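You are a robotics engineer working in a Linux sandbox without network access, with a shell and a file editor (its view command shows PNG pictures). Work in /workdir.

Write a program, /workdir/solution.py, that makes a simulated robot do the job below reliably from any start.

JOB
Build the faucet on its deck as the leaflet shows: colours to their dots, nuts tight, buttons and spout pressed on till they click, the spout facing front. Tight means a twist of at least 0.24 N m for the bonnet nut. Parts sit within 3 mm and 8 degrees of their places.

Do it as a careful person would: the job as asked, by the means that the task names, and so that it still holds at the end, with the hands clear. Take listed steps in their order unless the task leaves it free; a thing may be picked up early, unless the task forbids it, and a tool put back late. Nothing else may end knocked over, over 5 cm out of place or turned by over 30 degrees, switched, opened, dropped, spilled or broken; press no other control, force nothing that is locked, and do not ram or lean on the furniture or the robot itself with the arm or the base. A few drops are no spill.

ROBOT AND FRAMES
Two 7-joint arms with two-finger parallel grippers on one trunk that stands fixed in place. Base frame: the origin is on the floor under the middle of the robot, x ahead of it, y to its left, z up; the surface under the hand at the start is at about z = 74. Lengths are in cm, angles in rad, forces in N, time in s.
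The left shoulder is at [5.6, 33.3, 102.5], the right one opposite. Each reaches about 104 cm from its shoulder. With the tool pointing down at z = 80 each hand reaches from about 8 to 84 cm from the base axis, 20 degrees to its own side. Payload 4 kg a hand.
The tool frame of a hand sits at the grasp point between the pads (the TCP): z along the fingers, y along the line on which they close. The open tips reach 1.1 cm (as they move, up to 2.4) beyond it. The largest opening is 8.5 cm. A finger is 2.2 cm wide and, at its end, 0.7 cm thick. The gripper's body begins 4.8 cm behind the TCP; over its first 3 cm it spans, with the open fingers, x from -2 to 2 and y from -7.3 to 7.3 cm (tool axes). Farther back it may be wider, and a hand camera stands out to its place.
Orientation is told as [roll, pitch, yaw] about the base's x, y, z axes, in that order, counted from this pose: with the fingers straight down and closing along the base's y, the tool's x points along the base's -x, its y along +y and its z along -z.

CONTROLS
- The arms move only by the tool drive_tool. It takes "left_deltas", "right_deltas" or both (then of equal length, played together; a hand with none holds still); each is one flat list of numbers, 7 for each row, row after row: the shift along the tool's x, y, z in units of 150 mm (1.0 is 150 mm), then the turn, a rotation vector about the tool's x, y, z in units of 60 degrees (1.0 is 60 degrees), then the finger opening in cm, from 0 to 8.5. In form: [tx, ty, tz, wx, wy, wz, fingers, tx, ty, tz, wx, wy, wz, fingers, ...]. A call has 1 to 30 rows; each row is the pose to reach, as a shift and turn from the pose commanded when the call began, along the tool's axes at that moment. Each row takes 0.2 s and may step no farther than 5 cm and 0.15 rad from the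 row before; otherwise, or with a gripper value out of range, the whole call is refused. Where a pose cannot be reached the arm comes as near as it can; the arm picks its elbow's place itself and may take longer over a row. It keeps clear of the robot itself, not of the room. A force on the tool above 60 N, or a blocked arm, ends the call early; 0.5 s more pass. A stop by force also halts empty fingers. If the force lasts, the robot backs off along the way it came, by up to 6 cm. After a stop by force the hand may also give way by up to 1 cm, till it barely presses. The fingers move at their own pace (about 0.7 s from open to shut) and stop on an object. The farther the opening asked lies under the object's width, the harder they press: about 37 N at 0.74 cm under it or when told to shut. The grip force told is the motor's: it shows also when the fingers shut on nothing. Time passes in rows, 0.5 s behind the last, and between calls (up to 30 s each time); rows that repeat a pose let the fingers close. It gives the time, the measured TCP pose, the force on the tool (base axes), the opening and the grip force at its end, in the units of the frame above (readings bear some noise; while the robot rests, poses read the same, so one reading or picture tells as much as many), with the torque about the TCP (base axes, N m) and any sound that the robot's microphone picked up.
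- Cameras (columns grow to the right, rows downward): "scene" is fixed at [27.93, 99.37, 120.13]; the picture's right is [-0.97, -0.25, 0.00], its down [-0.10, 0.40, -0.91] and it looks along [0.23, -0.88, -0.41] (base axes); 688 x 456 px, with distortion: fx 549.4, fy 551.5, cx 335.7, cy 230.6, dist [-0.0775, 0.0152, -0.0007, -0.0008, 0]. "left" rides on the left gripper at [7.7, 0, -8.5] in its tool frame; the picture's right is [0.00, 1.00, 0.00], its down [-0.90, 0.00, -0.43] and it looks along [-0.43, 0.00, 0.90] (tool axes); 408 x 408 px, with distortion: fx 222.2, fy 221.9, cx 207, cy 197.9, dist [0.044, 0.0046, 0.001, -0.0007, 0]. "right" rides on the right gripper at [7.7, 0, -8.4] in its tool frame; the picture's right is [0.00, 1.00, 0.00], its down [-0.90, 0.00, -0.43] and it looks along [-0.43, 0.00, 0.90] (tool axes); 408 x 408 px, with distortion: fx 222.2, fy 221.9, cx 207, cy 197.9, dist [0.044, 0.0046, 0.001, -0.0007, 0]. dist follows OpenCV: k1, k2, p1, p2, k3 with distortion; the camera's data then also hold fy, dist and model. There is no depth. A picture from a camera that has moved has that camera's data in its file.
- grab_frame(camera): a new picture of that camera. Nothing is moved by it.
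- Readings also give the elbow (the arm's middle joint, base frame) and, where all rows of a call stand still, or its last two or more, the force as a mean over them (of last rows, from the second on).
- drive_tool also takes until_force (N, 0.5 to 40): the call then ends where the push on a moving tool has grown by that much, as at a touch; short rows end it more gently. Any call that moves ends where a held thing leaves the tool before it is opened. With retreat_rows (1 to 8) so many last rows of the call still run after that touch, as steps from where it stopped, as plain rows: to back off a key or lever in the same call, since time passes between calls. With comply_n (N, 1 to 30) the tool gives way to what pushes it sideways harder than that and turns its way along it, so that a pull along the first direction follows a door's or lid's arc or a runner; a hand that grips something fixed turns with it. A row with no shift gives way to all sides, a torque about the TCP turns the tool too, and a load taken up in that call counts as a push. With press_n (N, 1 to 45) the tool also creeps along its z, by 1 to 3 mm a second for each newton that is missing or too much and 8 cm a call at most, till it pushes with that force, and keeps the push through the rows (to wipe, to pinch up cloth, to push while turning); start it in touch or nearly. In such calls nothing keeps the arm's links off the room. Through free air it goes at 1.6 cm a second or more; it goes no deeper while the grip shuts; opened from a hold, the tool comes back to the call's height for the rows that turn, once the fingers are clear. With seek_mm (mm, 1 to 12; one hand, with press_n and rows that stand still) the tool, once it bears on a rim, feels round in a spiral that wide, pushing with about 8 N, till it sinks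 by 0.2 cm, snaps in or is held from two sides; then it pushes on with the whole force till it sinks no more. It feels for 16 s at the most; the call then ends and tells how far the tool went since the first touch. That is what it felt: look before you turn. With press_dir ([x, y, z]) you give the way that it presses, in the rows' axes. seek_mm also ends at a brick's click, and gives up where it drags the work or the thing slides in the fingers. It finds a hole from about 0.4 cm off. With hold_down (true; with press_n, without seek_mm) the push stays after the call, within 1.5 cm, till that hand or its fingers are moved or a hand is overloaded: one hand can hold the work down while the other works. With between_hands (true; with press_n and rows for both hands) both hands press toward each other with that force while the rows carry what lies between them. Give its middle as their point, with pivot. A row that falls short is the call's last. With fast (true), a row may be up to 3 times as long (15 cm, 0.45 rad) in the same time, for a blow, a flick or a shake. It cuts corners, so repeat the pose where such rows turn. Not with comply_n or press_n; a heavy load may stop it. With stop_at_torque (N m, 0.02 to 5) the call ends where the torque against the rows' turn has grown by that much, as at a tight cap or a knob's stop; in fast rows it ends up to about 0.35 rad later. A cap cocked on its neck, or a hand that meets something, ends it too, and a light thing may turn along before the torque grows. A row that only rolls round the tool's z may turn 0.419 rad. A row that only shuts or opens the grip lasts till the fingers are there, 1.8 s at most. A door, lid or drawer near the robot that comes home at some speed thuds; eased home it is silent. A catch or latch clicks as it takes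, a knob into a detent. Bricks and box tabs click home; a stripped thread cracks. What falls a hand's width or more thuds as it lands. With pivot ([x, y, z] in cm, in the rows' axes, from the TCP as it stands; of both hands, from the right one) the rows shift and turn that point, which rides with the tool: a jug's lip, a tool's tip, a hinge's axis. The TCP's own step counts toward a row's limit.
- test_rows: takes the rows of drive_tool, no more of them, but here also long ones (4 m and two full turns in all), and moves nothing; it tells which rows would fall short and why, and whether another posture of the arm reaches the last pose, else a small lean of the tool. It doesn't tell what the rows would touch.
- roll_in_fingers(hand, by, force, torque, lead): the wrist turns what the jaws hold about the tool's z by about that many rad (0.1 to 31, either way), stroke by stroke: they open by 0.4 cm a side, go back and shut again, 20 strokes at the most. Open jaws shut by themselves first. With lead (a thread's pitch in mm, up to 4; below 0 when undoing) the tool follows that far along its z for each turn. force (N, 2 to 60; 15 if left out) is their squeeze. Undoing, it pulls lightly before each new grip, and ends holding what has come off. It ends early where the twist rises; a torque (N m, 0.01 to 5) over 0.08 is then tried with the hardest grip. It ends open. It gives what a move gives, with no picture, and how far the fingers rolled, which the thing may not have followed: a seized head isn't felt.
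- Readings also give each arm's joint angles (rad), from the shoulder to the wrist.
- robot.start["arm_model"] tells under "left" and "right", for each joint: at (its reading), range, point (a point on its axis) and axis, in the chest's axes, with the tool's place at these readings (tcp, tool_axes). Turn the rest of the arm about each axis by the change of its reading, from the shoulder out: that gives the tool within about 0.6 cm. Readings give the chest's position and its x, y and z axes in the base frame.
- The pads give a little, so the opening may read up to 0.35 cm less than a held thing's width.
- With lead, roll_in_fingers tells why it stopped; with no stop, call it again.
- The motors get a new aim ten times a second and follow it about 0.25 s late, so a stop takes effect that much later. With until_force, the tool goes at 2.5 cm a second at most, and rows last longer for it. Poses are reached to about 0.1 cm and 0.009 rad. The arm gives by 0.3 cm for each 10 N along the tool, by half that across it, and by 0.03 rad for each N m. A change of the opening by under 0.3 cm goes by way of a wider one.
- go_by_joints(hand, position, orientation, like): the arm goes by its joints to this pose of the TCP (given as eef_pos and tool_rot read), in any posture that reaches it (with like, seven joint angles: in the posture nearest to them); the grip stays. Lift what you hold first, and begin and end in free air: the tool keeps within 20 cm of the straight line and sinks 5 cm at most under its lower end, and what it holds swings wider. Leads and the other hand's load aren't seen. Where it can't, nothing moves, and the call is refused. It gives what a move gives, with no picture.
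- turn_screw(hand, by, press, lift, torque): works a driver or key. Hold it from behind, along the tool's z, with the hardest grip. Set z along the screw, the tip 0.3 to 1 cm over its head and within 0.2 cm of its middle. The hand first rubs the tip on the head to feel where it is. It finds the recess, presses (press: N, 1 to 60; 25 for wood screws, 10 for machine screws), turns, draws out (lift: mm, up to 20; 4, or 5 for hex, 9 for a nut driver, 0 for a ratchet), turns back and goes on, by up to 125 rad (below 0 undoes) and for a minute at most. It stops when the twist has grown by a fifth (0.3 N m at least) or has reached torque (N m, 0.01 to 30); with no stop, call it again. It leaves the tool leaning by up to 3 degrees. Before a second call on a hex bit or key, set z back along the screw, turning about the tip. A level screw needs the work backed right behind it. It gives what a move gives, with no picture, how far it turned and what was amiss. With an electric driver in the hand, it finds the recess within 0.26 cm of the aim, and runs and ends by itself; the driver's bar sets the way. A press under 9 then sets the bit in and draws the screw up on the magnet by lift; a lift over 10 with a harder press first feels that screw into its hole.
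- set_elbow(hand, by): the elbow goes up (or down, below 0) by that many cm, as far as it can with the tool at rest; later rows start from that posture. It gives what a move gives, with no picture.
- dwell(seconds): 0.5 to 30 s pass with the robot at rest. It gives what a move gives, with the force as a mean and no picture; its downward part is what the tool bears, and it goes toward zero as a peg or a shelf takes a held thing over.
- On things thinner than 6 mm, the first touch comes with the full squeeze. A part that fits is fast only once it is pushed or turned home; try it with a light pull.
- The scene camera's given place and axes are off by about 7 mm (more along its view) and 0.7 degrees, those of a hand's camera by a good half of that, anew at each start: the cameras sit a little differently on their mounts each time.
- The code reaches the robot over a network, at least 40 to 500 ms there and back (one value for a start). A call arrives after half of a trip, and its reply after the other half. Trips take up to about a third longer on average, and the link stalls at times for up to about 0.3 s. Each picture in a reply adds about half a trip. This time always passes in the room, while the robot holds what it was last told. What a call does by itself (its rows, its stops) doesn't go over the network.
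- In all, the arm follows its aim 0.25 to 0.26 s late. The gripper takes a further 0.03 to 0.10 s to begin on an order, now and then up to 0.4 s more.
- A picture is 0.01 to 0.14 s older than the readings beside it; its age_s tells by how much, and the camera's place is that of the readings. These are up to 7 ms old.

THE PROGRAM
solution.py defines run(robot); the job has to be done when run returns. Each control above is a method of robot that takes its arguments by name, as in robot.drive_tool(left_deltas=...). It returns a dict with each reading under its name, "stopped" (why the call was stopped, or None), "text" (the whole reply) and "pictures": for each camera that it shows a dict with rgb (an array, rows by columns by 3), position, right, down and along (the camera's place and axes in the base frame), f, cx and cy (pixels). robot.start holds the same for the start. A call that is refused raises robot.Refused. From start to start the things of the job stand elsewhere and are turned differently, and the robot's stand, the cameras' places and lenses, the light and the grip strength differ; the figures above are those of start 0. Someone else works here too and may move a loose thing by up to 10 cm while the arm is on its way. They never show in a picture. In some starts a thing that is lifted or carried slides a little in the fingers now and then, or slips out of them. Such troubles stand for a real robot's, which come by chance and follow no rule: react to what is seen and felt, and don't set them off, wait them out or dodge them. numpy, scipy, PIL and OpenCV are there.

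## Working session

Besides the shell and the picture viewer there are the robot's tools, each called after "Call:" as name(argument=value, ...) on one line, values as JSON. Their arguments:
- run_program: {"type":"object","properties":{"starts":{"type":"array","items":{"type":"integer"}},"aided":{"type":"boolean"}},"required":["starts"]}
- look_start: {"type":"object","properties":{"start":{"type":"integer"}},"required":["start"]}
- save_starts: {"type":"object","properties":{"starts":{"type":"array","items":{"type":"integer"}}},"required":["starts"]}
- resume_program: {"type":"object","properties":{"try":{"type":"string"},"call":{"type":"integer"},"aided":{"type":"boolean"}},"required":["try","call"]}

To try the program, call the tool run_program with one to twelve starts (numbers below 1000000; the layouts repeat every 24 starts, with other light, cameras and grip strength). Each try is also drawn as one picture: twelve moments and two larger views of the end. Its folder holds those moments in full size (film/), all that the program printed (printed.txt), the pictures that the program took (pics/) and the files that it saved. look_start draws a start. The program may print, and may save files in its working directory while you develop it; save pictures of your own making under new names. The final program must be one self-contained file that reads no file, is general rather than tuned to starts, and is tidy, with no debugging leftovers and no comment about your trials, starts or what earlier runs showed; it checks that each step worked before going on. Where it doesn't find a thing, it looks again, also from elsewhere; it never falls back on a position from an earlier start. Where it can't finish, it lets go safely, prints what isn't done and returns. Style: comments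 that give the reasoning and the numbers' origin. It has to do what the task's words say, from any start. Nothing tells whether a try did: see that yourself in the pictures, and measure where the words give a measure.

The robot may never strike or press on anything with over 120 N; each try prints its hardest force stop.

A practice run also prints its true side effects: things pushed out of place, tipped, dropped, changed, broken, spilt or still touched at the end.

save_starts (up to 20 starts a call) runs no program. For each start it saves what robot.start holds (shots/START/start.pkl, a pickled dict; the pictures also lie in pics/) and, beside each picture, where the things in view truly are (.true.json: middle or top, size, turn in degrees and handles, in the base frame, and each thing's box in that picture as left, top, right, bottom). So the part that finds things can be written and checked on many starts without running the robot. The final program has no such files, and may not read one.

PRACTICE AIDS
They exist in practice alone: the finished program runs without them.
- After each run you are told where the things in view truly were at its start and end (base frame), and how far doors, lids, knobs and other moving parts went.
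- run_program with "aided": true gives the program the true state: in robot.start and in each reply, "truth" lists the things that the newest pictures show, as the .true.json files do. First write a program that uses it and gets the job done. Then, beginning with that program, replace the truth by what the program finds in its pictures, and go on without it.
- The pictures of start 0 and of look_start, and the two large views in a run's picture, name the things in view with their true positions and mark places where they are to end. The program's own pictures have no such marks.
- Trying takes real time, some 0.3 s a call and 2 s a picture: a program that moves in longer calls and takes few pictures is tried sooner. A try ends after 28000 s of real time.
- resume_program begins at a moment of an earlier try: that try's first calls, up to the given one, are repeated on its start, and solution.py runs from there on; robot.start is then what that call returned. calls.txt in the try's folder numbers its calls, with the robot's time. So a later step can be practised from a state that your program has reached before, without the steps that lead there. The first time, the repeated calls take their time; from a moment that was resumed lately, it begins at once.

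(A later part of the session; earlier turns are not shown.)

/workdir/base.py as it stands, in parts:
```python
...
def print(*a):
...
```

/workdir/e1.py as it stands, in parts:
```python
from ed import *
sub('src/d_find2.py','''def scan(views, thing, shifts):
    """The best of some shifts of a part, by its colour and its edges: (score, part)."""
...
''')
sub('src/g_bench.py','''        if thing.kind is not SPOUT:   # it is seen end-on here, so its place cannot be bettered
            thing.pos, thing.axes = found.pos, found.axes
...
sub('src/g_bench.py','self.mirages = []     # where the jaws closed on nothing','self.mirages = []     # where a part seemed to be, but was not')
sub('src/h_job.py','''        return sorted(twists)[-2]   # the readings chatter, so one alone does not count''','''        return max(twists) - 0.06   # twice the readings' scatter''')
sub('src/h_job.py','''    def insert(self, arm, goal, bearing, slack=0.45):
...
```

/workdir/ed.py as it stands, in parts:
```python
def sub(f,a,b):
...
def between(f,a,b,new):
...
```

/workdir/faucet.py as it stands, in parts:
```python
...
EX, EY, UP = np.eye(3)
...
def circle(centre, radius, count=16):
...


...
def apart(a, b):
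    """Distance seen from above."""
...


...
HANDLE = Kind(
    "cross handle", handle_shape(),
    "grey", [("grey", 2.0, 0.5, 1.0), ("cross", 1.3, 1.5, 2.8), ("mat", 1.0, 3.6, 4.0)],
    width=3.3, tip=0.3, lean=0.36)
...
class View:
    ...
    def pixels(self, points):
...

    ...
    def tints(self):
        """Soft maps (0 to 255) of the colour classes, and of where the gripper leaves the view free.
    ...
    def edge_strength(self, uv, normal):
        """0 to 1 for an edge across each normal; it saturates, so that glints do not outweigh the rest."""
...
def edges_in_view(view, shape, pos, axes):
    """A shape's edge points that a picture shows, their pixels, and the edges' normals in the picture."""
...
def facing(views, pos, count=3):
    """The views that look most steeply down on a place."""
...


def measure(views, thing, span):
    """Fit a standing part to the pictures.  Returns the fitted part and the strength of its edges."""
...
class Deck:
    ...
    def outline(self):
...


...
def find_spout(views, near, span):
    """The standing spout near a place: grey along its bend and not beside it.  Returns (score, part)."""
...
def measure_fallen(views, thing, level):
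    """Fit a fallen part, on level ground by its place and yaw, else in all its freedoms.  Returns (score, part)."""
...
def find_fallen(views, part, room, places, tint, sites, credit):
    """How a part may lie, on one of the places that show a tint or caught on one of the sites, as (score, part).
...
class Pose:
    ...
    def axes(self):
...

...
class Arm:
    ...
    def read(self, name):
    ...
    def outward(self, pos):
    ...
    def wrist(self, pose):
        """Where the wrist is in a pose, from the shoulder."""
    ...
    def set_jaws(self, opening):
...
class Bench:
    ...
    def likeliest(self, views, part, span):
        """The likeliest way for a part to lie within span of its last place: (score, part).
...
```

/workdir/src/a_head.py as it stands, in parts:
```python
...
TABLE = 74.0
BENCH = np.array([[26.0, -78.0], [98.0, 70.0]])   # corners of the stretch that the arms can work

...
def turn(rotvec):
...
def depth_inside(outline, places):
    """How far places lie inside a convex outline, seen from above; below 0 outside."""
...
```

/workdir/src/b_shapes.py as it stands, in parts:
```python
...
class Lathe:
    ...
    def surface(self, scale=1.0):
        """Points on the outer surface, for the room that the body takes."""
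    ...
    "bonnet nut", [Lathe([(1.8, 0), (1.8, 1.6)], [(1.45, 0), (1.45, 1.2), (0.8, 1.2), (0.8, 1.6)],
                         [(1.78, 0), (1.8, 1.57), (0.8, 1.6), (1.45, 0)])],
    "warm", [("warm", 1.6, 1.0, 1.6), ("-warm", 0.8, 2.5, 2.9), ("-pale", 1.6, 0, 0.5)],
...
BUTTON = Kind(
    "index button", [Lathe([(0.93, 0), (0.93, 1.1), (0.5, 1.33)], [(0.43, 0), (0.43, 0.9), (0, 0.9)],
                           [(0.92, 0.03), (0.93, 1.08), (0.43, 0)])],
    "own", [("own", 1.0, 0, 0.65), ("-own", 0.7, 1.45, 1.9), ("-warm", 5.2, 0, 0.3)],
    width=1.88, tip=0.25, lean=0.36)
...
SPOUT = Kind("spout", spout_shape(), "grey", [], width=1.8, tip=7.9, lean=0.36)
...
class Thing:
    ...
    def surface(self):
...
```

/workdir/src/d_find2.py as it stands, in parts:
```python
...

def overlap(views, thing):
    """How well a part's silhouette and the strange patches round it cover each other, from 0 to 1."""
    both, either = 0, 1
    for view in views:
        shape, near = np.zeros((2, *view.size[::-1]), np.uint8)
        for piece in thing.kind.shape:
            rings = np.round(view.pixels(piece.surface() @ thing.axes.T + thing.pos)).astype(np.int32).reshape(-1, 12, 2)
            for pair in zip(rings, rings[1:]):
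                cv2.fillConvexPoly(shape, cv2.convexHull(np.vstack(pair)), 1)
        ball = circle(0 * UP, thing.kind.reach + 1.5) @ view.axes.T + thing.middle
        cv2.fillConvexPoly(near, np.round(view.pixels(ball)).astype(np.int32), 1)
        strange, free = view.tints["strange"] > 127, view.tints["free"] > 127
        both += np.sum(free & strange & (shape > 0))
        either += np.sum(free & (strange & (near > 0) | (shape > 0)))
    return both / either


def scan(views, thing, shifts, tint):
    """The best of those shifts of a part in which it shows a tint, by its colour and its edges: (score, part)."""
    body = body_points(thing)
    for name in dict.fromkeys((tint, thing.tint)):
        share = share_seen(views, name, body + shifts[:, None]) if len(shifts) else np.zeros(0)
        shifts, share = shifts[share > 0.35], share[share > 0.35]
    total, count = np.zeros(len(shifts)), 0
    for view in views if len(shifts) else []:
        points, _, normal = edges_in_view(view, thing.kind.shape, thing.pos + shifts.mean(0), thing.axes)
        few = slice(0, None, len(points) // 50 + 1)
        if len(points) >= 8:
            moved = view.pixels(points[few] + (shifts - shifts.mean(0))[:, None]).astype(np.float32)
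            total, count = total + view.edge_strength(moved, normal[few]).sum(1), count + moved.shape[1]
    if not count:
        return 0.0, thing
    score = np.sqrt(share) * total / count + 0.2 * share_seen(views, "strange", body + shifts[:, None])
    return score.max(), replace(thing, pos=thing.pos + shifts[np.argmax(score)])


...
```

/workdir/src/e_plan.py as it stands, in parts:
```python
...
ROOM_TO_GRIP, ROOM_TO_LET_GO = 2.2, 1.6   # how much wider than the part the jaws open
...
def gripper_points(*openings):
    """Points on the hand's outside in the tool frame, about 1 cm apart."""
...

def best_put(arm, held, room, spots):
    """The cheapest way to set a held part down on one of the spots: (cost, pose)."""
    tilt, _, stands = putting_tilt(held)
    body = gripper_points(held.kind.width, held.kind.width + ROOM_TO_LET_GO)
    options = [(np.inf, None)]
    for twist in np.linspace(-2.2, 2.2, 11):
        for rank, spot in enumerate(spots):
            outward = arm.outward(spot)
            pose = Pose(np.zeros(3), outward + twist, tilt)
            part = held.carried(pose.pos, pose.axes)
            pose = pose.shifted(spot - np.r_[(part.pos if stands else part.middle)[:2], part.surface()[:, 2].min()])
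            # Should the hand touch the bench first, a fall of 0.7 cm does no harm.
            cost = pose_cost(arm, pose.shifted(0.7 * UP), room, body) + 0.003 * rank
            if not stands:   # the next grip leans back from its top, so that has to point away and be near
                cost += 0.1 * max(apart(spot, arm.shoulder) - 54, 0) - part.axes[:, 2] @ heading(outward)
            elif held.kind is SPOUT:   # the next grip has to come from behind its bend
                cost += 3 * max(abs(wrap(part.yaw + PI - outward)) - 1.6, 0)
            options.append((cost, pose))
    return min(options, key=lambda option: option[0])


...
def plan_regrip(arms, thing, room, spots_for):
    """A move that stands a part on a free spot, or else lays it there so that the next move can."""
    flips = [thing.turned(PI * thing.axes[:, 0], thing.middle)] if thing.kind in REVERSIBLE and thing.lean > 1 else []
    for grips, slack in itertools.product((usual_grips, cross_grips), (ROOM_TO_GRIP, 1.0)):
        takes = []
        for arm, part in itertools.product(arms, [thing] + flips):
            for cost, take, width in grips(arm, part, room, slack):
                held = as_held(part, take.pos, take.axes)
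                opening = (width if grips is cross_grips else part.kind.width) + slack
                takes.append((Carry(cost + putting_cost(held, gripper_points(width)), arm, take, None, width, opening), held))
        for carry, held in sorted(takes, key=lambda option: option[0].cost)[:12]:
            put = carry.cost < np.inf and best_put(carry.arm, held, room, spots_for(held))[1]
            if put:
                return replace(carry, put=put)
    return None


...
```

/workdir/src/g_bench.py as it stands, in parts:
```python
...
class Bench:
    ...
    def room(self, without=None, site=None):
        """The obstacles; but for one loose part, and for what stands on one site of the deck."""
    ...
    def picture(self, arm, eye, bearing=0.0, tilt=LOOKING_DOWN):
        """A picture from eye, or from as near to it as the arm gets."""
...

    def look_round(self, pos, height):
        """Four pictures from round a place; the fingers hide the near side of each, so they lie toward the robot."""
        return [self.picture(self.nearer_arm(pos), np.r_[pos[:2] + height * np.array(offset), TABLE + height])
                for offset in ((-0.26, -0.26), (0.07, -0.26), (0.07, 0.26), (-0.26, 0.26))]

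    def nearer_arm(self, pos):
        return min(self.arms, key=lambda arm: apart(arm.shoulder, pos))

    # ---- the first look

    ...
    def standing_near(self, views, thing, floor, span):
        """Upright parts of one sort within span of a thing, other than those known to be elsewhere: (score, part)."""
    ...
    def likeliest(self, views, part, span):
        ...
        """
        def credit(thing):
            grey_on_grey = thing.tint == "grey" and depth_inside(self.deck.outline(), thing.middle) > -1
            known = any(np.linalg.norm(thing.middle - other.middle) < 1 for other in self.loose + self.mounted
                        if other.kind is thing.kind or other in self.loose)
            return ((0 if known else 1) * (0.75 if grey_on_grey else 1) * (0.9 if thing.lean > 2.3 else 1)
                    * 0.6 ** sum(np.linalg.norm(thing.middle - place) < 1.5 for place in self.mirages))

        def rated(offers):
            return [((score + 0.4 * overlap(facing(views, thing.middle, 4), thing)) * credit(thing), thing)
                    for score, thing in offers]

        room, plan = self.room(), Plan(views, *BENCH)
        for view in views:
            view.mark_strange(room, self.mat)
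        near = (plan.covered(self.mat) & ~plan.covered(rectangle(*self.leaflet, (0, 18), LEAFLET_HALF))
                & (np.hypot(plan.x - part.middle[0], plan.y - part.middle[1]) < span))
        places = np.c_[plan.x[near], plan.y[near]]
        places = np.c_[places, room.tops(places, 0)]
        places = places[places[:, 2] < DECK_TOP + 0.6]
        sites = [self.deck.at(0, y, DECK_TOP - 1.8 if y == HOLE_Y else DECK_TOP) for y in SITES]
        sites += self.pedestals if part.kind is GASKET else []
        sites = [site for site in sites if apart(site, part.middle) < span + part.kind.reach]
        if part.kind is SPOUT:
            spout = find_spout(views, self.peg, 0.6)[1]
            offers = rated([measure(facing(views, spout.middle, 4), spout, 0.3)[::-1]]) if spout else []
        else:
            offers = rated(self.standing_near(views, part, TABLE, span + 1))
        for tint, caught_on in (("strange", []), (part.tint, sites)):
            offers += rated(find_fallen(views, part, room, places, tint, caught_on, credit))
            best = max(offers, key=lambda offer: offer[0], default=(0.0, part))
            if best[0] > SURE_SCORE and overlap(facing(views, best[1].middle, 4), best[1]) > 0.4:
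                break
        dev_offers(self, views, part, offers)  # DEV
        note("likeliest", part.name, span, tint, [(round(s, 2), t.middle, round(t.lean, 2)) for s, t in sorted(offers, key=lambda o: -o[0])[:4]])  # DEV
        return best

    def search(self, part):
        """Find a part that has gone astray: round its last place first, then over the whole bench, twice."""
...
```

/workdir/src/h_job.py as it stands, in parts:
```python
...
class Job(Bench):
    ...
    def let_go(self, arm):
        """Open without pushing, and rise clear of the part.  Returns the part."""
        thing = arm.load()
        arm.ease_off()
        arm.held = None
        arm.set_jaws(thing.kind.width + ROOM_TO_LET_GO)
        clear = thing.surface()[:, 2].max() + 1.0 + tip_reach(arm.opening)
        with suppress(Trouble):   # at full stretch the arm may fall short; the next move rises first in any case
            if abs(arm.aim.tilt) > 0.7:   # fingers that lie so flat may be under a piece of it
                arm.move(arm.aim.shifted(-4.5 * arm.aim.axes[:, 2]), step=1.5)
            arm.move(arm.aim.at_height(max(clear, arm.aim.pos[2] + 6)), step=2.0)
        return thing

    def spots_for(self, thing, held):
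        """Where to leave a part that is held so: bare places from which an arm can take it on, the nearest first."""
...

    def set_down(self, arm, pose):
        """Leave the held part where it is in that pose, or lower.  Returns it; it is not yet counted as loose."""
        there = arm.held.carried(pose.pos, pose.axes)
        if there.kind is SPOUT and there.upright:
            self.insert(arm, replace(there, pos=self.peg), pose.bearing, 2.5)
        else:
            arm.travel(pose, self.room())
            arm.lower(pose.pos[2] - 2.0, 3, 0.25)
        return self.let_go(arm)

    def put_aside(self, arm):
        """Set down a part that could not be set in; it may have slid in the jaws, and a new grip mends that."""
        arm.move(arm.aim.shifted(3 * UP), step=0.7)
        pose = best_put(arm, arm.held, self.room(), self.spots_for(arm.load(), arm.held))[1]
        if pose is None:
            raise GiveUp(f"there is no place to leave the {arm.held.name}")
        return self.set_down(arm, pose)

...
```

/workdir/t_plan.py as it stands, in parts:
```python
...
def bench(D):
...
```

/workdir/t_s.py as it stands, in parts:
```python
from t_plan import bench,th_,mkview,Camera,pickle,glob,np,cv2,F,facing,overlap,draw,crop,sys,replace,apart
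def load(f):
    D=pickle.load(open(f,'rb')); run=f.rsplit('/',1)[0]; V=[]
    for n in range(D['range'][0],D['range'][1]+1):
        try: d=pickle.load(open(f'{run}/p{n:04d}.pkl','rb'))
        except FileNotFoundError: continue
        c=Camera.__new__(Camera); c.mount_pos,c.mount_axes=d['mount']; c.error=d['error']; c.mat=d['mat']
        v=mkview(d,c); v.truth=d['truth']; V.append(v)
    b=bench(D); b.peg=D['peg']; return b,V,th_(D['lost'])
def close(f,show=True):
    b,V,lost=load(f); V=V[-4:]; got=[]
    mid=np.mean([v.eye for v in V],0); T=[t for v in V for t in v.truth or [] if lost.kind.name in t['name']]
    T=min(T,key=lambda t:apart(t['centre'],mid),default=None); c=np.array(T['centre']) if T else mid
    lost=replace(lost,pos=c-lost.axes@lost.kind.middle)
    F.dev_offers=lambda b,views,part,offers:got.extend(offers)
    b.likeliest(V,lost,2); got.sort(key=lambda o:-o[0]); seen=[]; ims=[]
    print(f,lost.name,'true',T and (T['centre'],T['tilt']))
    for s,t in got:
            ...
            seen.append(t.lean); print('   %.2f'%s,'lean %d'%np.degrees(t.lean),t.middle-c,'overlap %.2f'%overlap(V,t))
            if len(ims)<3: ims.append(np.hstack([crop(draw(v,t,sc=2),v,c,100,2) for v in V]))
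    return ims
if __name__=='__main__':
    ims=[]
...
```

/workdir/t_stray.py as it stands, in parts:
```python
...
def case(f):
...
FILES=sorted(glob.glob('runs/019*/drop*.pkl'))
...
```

```bash
cd /workdir; ls runs/023_start2/search*; sed -i 's/draw(v,t,sc=2),v,c,100,2)/draw(v,t,sc=SC),v,c,120,SC)/; s/^def load/import os; SC=int(os.environ.get("SC",2))\ndef load/' t_s.py; SC=6 python3 t_s.py runs/023_start2/search03[12]*.pkl
```

```text
runs/023_start2/search0157.pkl
runs/023_start2/search0186.pkl
runs/023_start2/search0320.pkl
runs/023_start2/search0416.pkl
runs/023_start2/search0510.pkl
runs/023_start2/search0589.pkl
runs/023_start2/search0640.pkl
runs/023_start2/search0796.pkl
runs/023_start2/search0835.pkl
runs/023_start2/search0899.pkl
runs/023_start2/search0934.pkl
runs/023_start2/search0320.pkl red index button true ([60.1, 42.2, 75.0], 90)
   0.72 lean 0 [ 0.09 -0.06 -0.33] overlap 0.76
   0.71 lean 90 [-0.01  0.01 -0.07] overlap 0.78
   0.61 lean 179 [ 0.1  -0.12 -0.33] overlap 0.81
```

View /workdir/v/a.png

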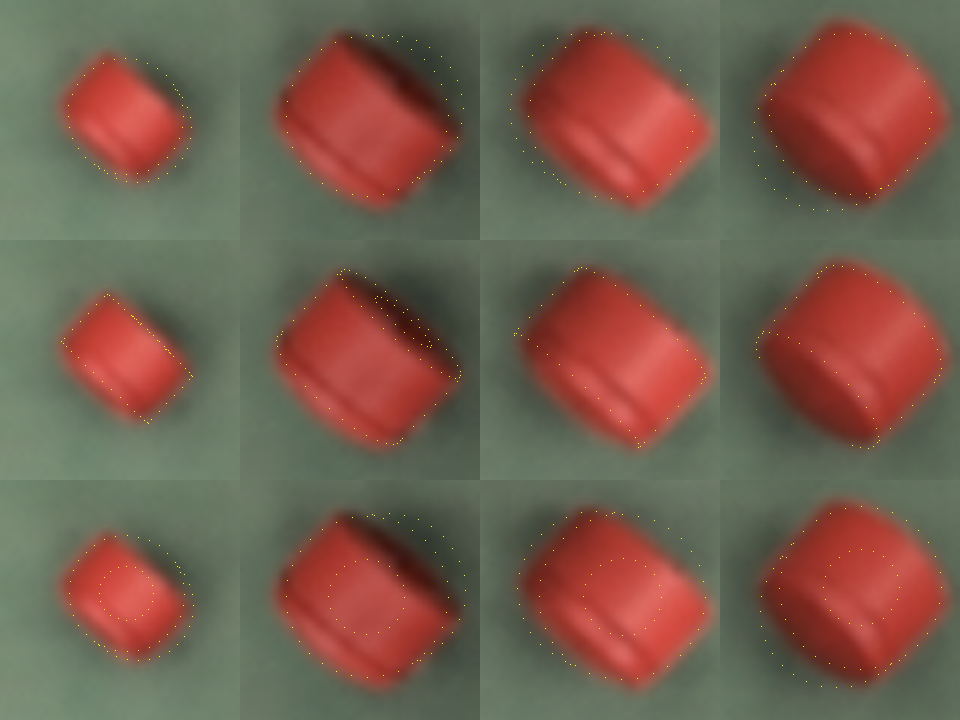

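```bash
cd /workdir; cat > /tmp/e.py <<'E'
from ed import *
f='src/d_find2.py'
between(f,'def overlap(','def scan(','''def overlap(views, thing, tint="strange"):
    """How well a part's silhouette and the patches of a tint round it cover each other, from 0 to 1."""
    both, either = 0, 1
    for view in views:
        # Drawn three times as fine as the picture, since a button is only 25 pixels wide.
        shape, near = np.zeros(3 * view.size[::-1], np.uint8), np.zeros(view.size[::-1], np.uint8)
        for piece in thing.kind.shape:
            rings = np.round(3 * view.pixels(piece.surface() @ thing.axes.T + thing.pos) + 1).astype(np.int32)
            for pair in zip(rings.reshape(-1, 12, 2), rings.reshape(-1, 12, 2)[1:]):
                cv2.fillConvexPoly(shape, cv2.convexHull(np.vstack(pair)), 255)
        shape = cv2.resize(shape, tuple(view.size), interpolation=cv2.INTER_AREA)
        ball = circle(0 * UP, thing.kind.reach + 1.5) @ view.axes.T + thing.middle
        cv2.fillConvexPoly(near, np.round(view.pixels(ball)).astype(np.int32), 1)
        patches, free = view.tints[tint] * near, view.tints["free"] > 127
        both += np.minimum(patches, shape)[free].sum()
        either += np.maximum(patches, shape)[free].sum()
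    return both / either


''')
sub(f,'''        patches, free = view.tints[tint] * near, view.tints["free"] > 127
        both += np.minimum(patches, shape)[free].sum()
        either += np.maximum(patches, shape)[free].sum()
''','''        shown, free = view.tints[tint] * near, view.tints["free"] > 127
        both += np.minimum(shown, shape)[free].sum()
        either += np.maximum(shown, shape)[free].sum()
''')
sub('src/b_shapes.py','[(1.78, 0), (1.8, 1.57), (0.8, 1.6), (1.45, 0)]','[(1.78, 0), (1.8, 1.57), (0.8, 1.6), (0.8, 1.2), (1.45, 0)]')
E
python3 /tmp/e.py; sh build.sh; cat > t_att.py <<'E'
from t_s import *
from t_stray import case,FILES,np,time,edges_in_view,BUTTON,SPOUT
import multiprocessing as mp
def feats(V,t):
    V=facing(V,t.middle,4); n=0; s=0
    for v in V:
        p,uv,nm=edges_in_view(v,t.kind.shape,t.pos,t.axes)
        if len(p)>=8: e=v.edge_strength(uv[None].transpose(1,0,2).astype(np.float32).transpose(1,0,2),nm); s+=e.sum(); n+=len(p)
    return dict(ov=overlap(V,t),own=overlap(V,t,t.tint),q=s/max(n,1),n=n/max(len(V),1))
def one(f):
    if 'search' in f:
        b,V,lost=load(f); V=V[-4:]; mid=np.mean([v.eye for v in V],0)
        T=[t for v in V for t in v.truth or [] if lost.kind.name in t['name'] and (lost.colour or '') in t['name']]
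        T=min(T,key=lambda t:apart(t['centre'],mid),default=None)
        if T and apart(T['centre'],mid)>5: T=None
    else: b,V,lost,T=case(f)
    if T is None or lost.kind is SPOUT: return None
    c=np.array(T['centre']); lost=replace(lost,pos=c-lost.axes@lost.kind.middle); got=[]
    F.dev_offers=lambda b,views,part,offers:got.extend(offers)
    try: b.likeliest(V,lost,2)
    except Exception as e: print(f,e); return None
    got.sort(key=lambda o:-o[0])
    return f,lost.name,T,[dict(feats(V,t),s=s,lean=np.degrees(t.lean),d=t.middle-c,pos=t.pos,axes=t.axes) for s,t in got[:25]]
if __name__=='__main__':
    fs=sorted(glob.glob('runs/02[1-9]*/search*.pkl')); keep=[]; last=None
    for f in fs:
        D=pickle.load(open(f,'rb')); k=(D['lost'][0],tuple(np.round(D['lost'][2]/2)))
        if k!=last: keep.append(f)
        last=k
    R=[r for r in mp.Pool(2).map(one,keep+FILES,1) if r]
    pickle.dump(R,open('v/att.pkl','wb'))
E
export OMP_NUM_THREADS=1 OPENBLAS_NUM_THREADS=1; time python3 t_att.py
```

```text
real	8m18.715s
user	16m22.721s
sys	0m1.742s
```

```bash
cd /workdir; cat > t_att2.py <<'E'
import pickle,numpy as np,sys
np.set_printoptions(suppress=True,precision=2,linewidth=220)
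R=pickle.load(open('v/att.pkl','rb'))
def ok(name,T,o):
    d=abs(o['lean']-T['tilt'])
    if 'gasket' in name or 'bush' in name: d=min(d,abs(180-o['lean']-T['tilt']))
    return np.linalg.norm(o['d'])<0.9 and d<20
def sc(n,o,w,w2,p): 
    base=o['s']-0.4*o['ov']
    return base*(o['n']/100+1e-6)**p+w*o['ov']+w2*o['own']*('button' in n)
R=[r for r in R if r[3]]
for w in(0.4,0.8):
  for w2 in(0,1):
    print(w,w2,[sum(ok(n,T,max(G,key=lambda o:sc(n,o,w,w2,p))) for f,n,T,G in R) for p in(0,0.25,0.5)],len(R),sum(any(ok(n,T,o) for o in G) for f,n,T,G in R))
fmt=lambda o:'L%3d s%.2f q%.2f n%3d ov%.2f own%.2f'%(o['lean'],o['s'],o['q'],o['n'],o['ov'],o['own'])
for f,n,T,G in R:
    b=G[0]; good=[o for o in G if ok(n,T,o)]; bad=[o for o in G if not ok(n,T,o) and abs(o['lean']-T['tilt'])>30]
    if not ok(n,T,b) or 'button' in n or T['tilt']>150 or (bad and bad[0]['s']>b['s']-0.05): print(f[5:-4].replace('_start','_').replace('search','s'),n[-9:],T['tilt'],'OK' if ok(n,T,b) else '--','| true',good and fmt(good[0]),'| false',bad and fmt(bad[0]))
E
python3 t_att2.py
```

```text
0.4 0 [np.int64(92), np.int64(92), np.int64(94)] 103 98
0.4 1 [np.int64(95), np.int64(96), np.int64(96)] 103 98
0.8 0 [np.int64(92), np.int64(92), np.int64(94)] 103 98
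0.8 1 [np.int64(95), np.int64(96), np.int64(96)] 103 98
021_22/s0468 lve cover 95 OK | true L 90 s0.43 q0.24 n161 ov0.58 own0.64 | false L 23 s0.42 q0.25 n142 ov0.53 own0.67
021_22/s0528 ex button 0 OK | true L  0 s0.87 q0.57 n 50 ov0.77 own0.94 | false L179 s0.67 q0.43 n 71 ov0.79 own0.93
021_23/s0137 onnet nut 180 -- | true L178 s0.75 q0.63 n195 ov0.65 own0.81 | false L  0 s0.82 q0.56 n141 ov0.65 own0.81
021_23/s0391 ex button 0 OK | true L  0 s0.86 q0.56 n 50 ov0.76 own0.94 | false L179 s0.67 q0.43 n 71 ov0.78 own0.94
021_23/s0424 ivel bush 180 OK | true L  0 s0.83 q0.66 n106 ov0.47 own0.45 | false L 90 s0.53 q0.39 n112 ov0.40 own0.40
021_23/s0441 ivel bush 180 OK | true L  0 s0.80 q0.64 n106 ov0.44 own0.45 | false L 90 s0.52 q0.38 n112 ov0.38 own0.40
021_23/s0587 ut flange 180 OK | true L179 s0.75 q0.67 n154 ov0.60 own0.53 | false L  1 s0.67 q0.51 n246 ov0.60 own0.51
023_2/s0320 ex button 90 -- | true L 90 s0.69 q0.44 n 61 ov0.74 own0.90 | false L  0 s0.71 q0.42 n 51 ov0.75 own0.78
019_13/drop02 gasket 9 -- | true [] | false L 53 s0.24 q0.29 n191 ov0.01 own0.46
019_13/drop07 ex button 90 OK | true L 90 s0.80 q0.56 n 56 ov0.75 own0.87 | false L  0 s0.77 q0.49 n 55 ov0.71 own0.78
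019_13/drop10 lve cover 95 -- | true [] | false L  0 s0.29 q0.28 n107 ov0.00 own0.67
019_13/drop16 er collar 180 OK | true L179 s0.66 q0.54 n177 ov0.72 own0.64 | false L  0 s0.52 q0.37 n141 ov0.56 own0.50
019_15/drop05 lve cover 26 -- | true [] | false L 97 s0.20 q0.23 n168 ov0.00 own0.37
019_15/drop07 ex button 113 -- | true L118 s0.42 q0.46 n 81 ov0.05 own0.59 | false L 66 s0.46 q0.54 n 73 ov0.02 own0.52
019_15/drop10 lve cover 0 OK | true L  0 s0.26 q0.35 n154 ov0.14 own0.44 | false L 90 s0.22 q0.29 n158 ov0.09 own0.43
019_16/drop07 ex button 90 -- | true L 90 s0.74 q0.50 n 53 ov0.71 own0.89 | false L  0 s0.79 q0.50 n 54 ov0.74 own0.82
019_17/drop07 ex button 0 OK | true L  0 s0.91 q0.62 n 52 ov0.72 own0.93 | false L179 s0.69 q0.47 n 73 ov0.73 own0.92
019_18/drop07 ex button 0 OK | true L  0 s0.92 q0.62 n 53 ov0.75 own0.93 | false L179 s0.70 q0.47 n 75 ov0.76 own0.92
019_18/drop13 ivel bush 180 OK | true L  0 s1.00 q0.72 n101 ov0.78 own0.78 | false L 90 s0.64 q0.40 n100 ov0.71 own0.71
019_18/drop14 ut flange 46 -- | true [] | false L101 s0.28 q0.27 n205 ov0.21 own0.39
019_21/drop01 gasket 180 OK | true L  0 s0.64 q0.65 n190 ov0.02 own0.59 | false L 28 s0.39 q0.44 n190 ov0.02 own0.50
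019_21/drop05 lve cover 95 -- | true L 90 s0.52 q0.30 n103 ov0.66 own0.44 | false L163 s0.56 q0.35 n 91 ov0.76 own0.49
019_21/drop07 ex button 90 -- | true L 90 s0.68 q0.39 n 56 ov0.80 own0.79 | false L  0 s0.76 q0.43 n 57 ov0.78 own0.73
019_21/drop14 ut flange 0 -- | true [] | false L 90 s0.25 q0.24 n242 ov0.13 own0.25
```

```bash
cd /workdir; cat > /tmp/e.py <<'E'
from ed import *
f='src/g_bench.py'
between(f,'        def credit(thing):','        room, plan = self.room()','''        def credit(thing):
            grey_on_grey = thing.tint == "grey" and depth_inside(self.deck.outline(), thing.middle) > -1
            known = (any(apart(thing.middle, other.middle) < 1 for other in self.loose)
                     or any(np.linalg.norm(thing.middle - other.middle) < 1 for other in self.mounted if other.kind is thing.kind))
            on_its_head = 1 if thing.lean < 2.3 else 0.85 if thing.kind is HANDLE else 0.96
            return ((0 if known else 1) * (0.75 if grey_on_grey else 1) * on_its_head
                    * 0.6 ** sum(np.linalg.norm(thing.middle - place) < 1.5 for place in self.mirages))

        def rated(offers):
            for score, thing in offers:
                near = facing(views, thing.middle, 4)
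                if thing.kind is BUTTON:   # its few edges fit any attitude, but its colour gives a sharp outline
                    score += 0.8 * (overlap(near, thing, thing.tint) - 0.85)
                yield (score + 0.4 * overlap(near, thing)) * credit(thing), thing

''')
between(f,'        if part.kind is SPOUT:\n            spout = find_spout','            best = max(offers','''        if part.kind is SPOUT:
            spout = find_spout(views, self.peg, 0.6)[1]
            offers = list(rated([measure(facing(views, spout.middle, 4), spout, 0.3)[::-1]] if spout else []))
        else:
            offers = list(rated(measure_fallen(facing(views, thing.middle, 4), thing, True)
                                for _, thing in self.standing_near(views, part, TABLE, span + 1)))
        for tint, caught_on in (("strange", []), (part.tint, sites)):
            offers += rated(find_fallen(views, part, room, places, tint, caught_on, credit))
''')
between(f,'    def look_round(','    def nearer_arm','''    def look_round(self, pos, height):
        """Four pictures from round a place; the fingers hide the near side of each, so they lie toward the wrist."""
        arm = self.nearer_arm(pos)
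        # Close to the shoulder the hand has to look from the side, with the wrist toward the middle of the bench.
        bearing = 0.0 if apart(pos, arm.shoulder) > 44 else arm.outward(pos) + arm.side * 2.0
        return [self.picture(arm, np.r_[pos[:2], TABLE] + height * turn(bearing * UP) @ [x, y, 1], bearing)
                for x, y in ((-0.26, -0.26), (0.07, -0.26), (0.07, 0.26), (-0.26, 0.26))]

''')
sub('src/a_head.py','BENCH = np.array([[26.0, -78.0]','BENCH = np.array([[20.0, -78.0]')

# widths
f='src/e_plan.py'
sub(f,'def best_put(arm, held, room, spots):','def best_put(arm, held, width, room, spots):')
sub(f,'gripper_points(held.kind.width, held.kind.width + ROOM_TO_LET_GO)','gripper_points(width, max(width, held.kind.width) + ROOM_TO_LET_GO)')
sub(f,'best_put(carry.arm, held, room,','best_put(carry.arm, held, carry.width, room,')
f='src/h_job.py'
sub(f,'arm.set_jaws(thing.kind.width + ROOM_TO_LET_GO)\n        clear','arm.set_jaws(max(arm.read("width"), thing.kind.width) + ROOM_TO_LET_GO)\n        clear')
sub(f,'''        pose = best_put(arm, arm.held, self.room(), self.spots_for(arm.load(), arm.held))[1]
        if pose is None:''','''        pose = self.way_down(arm)
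        if pose is None:''')
sub(f,'''        pose = best_put(arm, arm.held, self.room(), self.spots_for(arm.load(), arm.held))[1]
        thing = self.set_down(arm, pose or carry.put)''','''        thing = self.set_down(arm, self.way_down(arm) or carry.put)''')
sub(f,'''    def set_down(self, arm, pose):''','''    def way_down(self, arm):
        """The best pose in which to leave the held part, or None."""
        return best_put(arm, arm.held, arm.read("width"), self.room(), self.spots_for(arm.load(), arm.held))

    def set_down(self, arm, pose):''')
f='src/e_plan.py'
sub(f,'''    """The cheapest way to set a held part down on one of the spots: (cost, pose)."""''','''    """The cheapest pose in which to set a held part down on one of the spots, or None."""''')
sub(f,'''            options.append((cost, pose))
    return min(options, key=lambda option: option[0])
''','''            options.append((cost, pose))
    return min(options, key=lambda option: option[0])[1]
''')
sub(f,'room, spots_for(held))[1]','room, spots_for(held))')
E
python3 /tmp/e.py; sh build.sh; grep -h "w [0-9.]* [0-9.]*" runs/020_start{15,17,18,25,33}/log.txt >/dev/null; python3 - <<'E'
# width drift between grip and the end of insertion, and horizontal offset at the seat, per kind, in earlier good runs
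import glob,re,collections,numpy as np
W=collections.defaultdict(list); H=collections.defaultdict(list); Q=collections.defaultdict(list)
for f in sorted(glob.glob('/workdir/runs/01[5-8]*/log.txt')+glob.glob('/workdir/runs/020*/log.txt')):
    g=None; last=None
    for l in open(f):
        m=re.search(r' grip (?:red |blue )?([a-z ]+) ([\d.]+) ',l)
        if m: g=(m[1],float(m[2])); ws=[]; last=None
        m=re.search(r' w ([\d.]+) ([\d.]+) ',l)
        if m and g and float(m[2])>5: ws.append(float(m[1]))
        m=re.search(r' insert [a-z ]+ (-?[\d.]+) \[ *(-?[\d.]+) +(-?[\d.]+)',l)
        if m: last=[float(x) for x in m.groups()]
        m=re.search(r' after [a-z ]+ dz.* q ([\d.]+) true',l)
        if m and g and ws and last:
            W[g[0]].append(ws[-1]-g[1]); H[g[0]].append(np.hypot(*last[1:])); Q[g[0]].append(float(m[1])); g=None
for k in W: print(k,len(W[k]),'dw %.2f..%.2f'%(min(W[k]),max(W[k])),'off max',np.round(sorted(H[k])[-3:],2),'q min',sorted(Q[k])[:4])
E
```

```text
gasket 24 dw 0.00..0.00 off max [0.1  0.13 0.13] q min [0.59, 0.62, 0.62, 0.63]
cartridge 15 dw 0.00..0.00 off max [0.06 0.07 0.07] q min [0.47, 0.47, 0.49, 0.5]
bonnet nut 15 dw 0.00..0.00 off max [0.06 0.06 0.06] q min [0.52, 0.54, 0.55, 0.55]
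valve cover 13 dw -0.10..0.00 off max [0.11 0.12 0.13] q min [0.35, 0.36, 0.38, 0.4]
cross handle 13 dw -0.06..0.00 off max [0.07 0.09 0.1 ] q min [0.33, 0.34, 0.36, 0.36]
index button 13 dw 0.00..0.00 off max [0.08 0.09 0.11] q min [0.52, 0.54, 0.54, 0.54]
swivel bush 6 dw 0.00..0.00 off max [0.04 0.05 0.09] q min [0.62, 0.63, 0.64, 0.64]
spout flange 6 dw -0.05..0.00 off max [0.08 0.09 0.1 ] q min [0.46, 0.5, 0.51, 0.51]
spout 5 dw 0.00..0.00 off max [0.06 0.08 0.19] q min [0.31, 0.35, 0.36, 0.37]
sprayer collar 5 dw 0.00..0.00 off max [0.08 0.08 0.09] q min [0.6, 0.62, 0.63, 0.63]
side sprayer 5 dw 0.00..0.00 off max [0.02 0.15 0.19] q min [0.53, 0.55, 0.55, 0.57]
```

```bash
cd /workdir; ls; wc -l src/*.py faucet.py; cat build.sh; cat wrapper.py; cat ed.py
```

```text
__pycache__
base.py
build.sh
cal0.py
col.py
dev.py
dims.py
dropcfg.py
ds.sh
e1.py
ed.py
ev.sh
faucet.py
geo.py
m1.py
mont.py
pics
replay.py
runs
shots
show.sh
side.py
solution.py
sp.py
src
src_old
start0
summ.py
t1.py
t2.py
t3.py
t4.py
t5.py
t6.py
t7.py
t_an.py
t_att.py
t_att2.py
t_cov.py
t_cov2.py
t_det.py
t_draw.py
t_find.py
t_hand.py
t_held.py
t_ins.py
t_mask.py
t_plan.py
t_prof.py
t_reg.py
t_s.py
t_stray.py
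t_stray2.py
t_stray3.py
tab.py
v
vis.py
wrapper.py
wrapper_drop.py
wrapper_exp.py
wrapper_rows.py
wrapper_survey.py
wrapper_upset.py
    88 src/a_head.py
   221 src/b_shapes.py
   220 src/c_view.py
   271 src/d_find.py
   148 src/d_find2.py
   314 src/e_plan.py
   178 src/f_arm.py
   282 src/g_bench.py
   382 src/h_job.py
  2104 faucet.py
  4208 total
cd /workdir; cat src/*.py > faucet.py
import sys
sys.path.insert(0,'/workdir')
import cv2; cv2.setNumThreads(1)
import dev
def run(robot): dev.run(robot)
def sub(f,a,b):
    f='/workdir/'+f; s=open(f).read(); assert s.count(a)==1,(f,s.count(a),a); open(f,'w').write(s.replace(a,b))
def between(f,a,b,new):
    f='/workdir/'+f; s=open(f).read(); i=s.index(a); j=s.index(b,i) if b else len(s); open(f,'w').write(s[:i]+new+s[j:])
```

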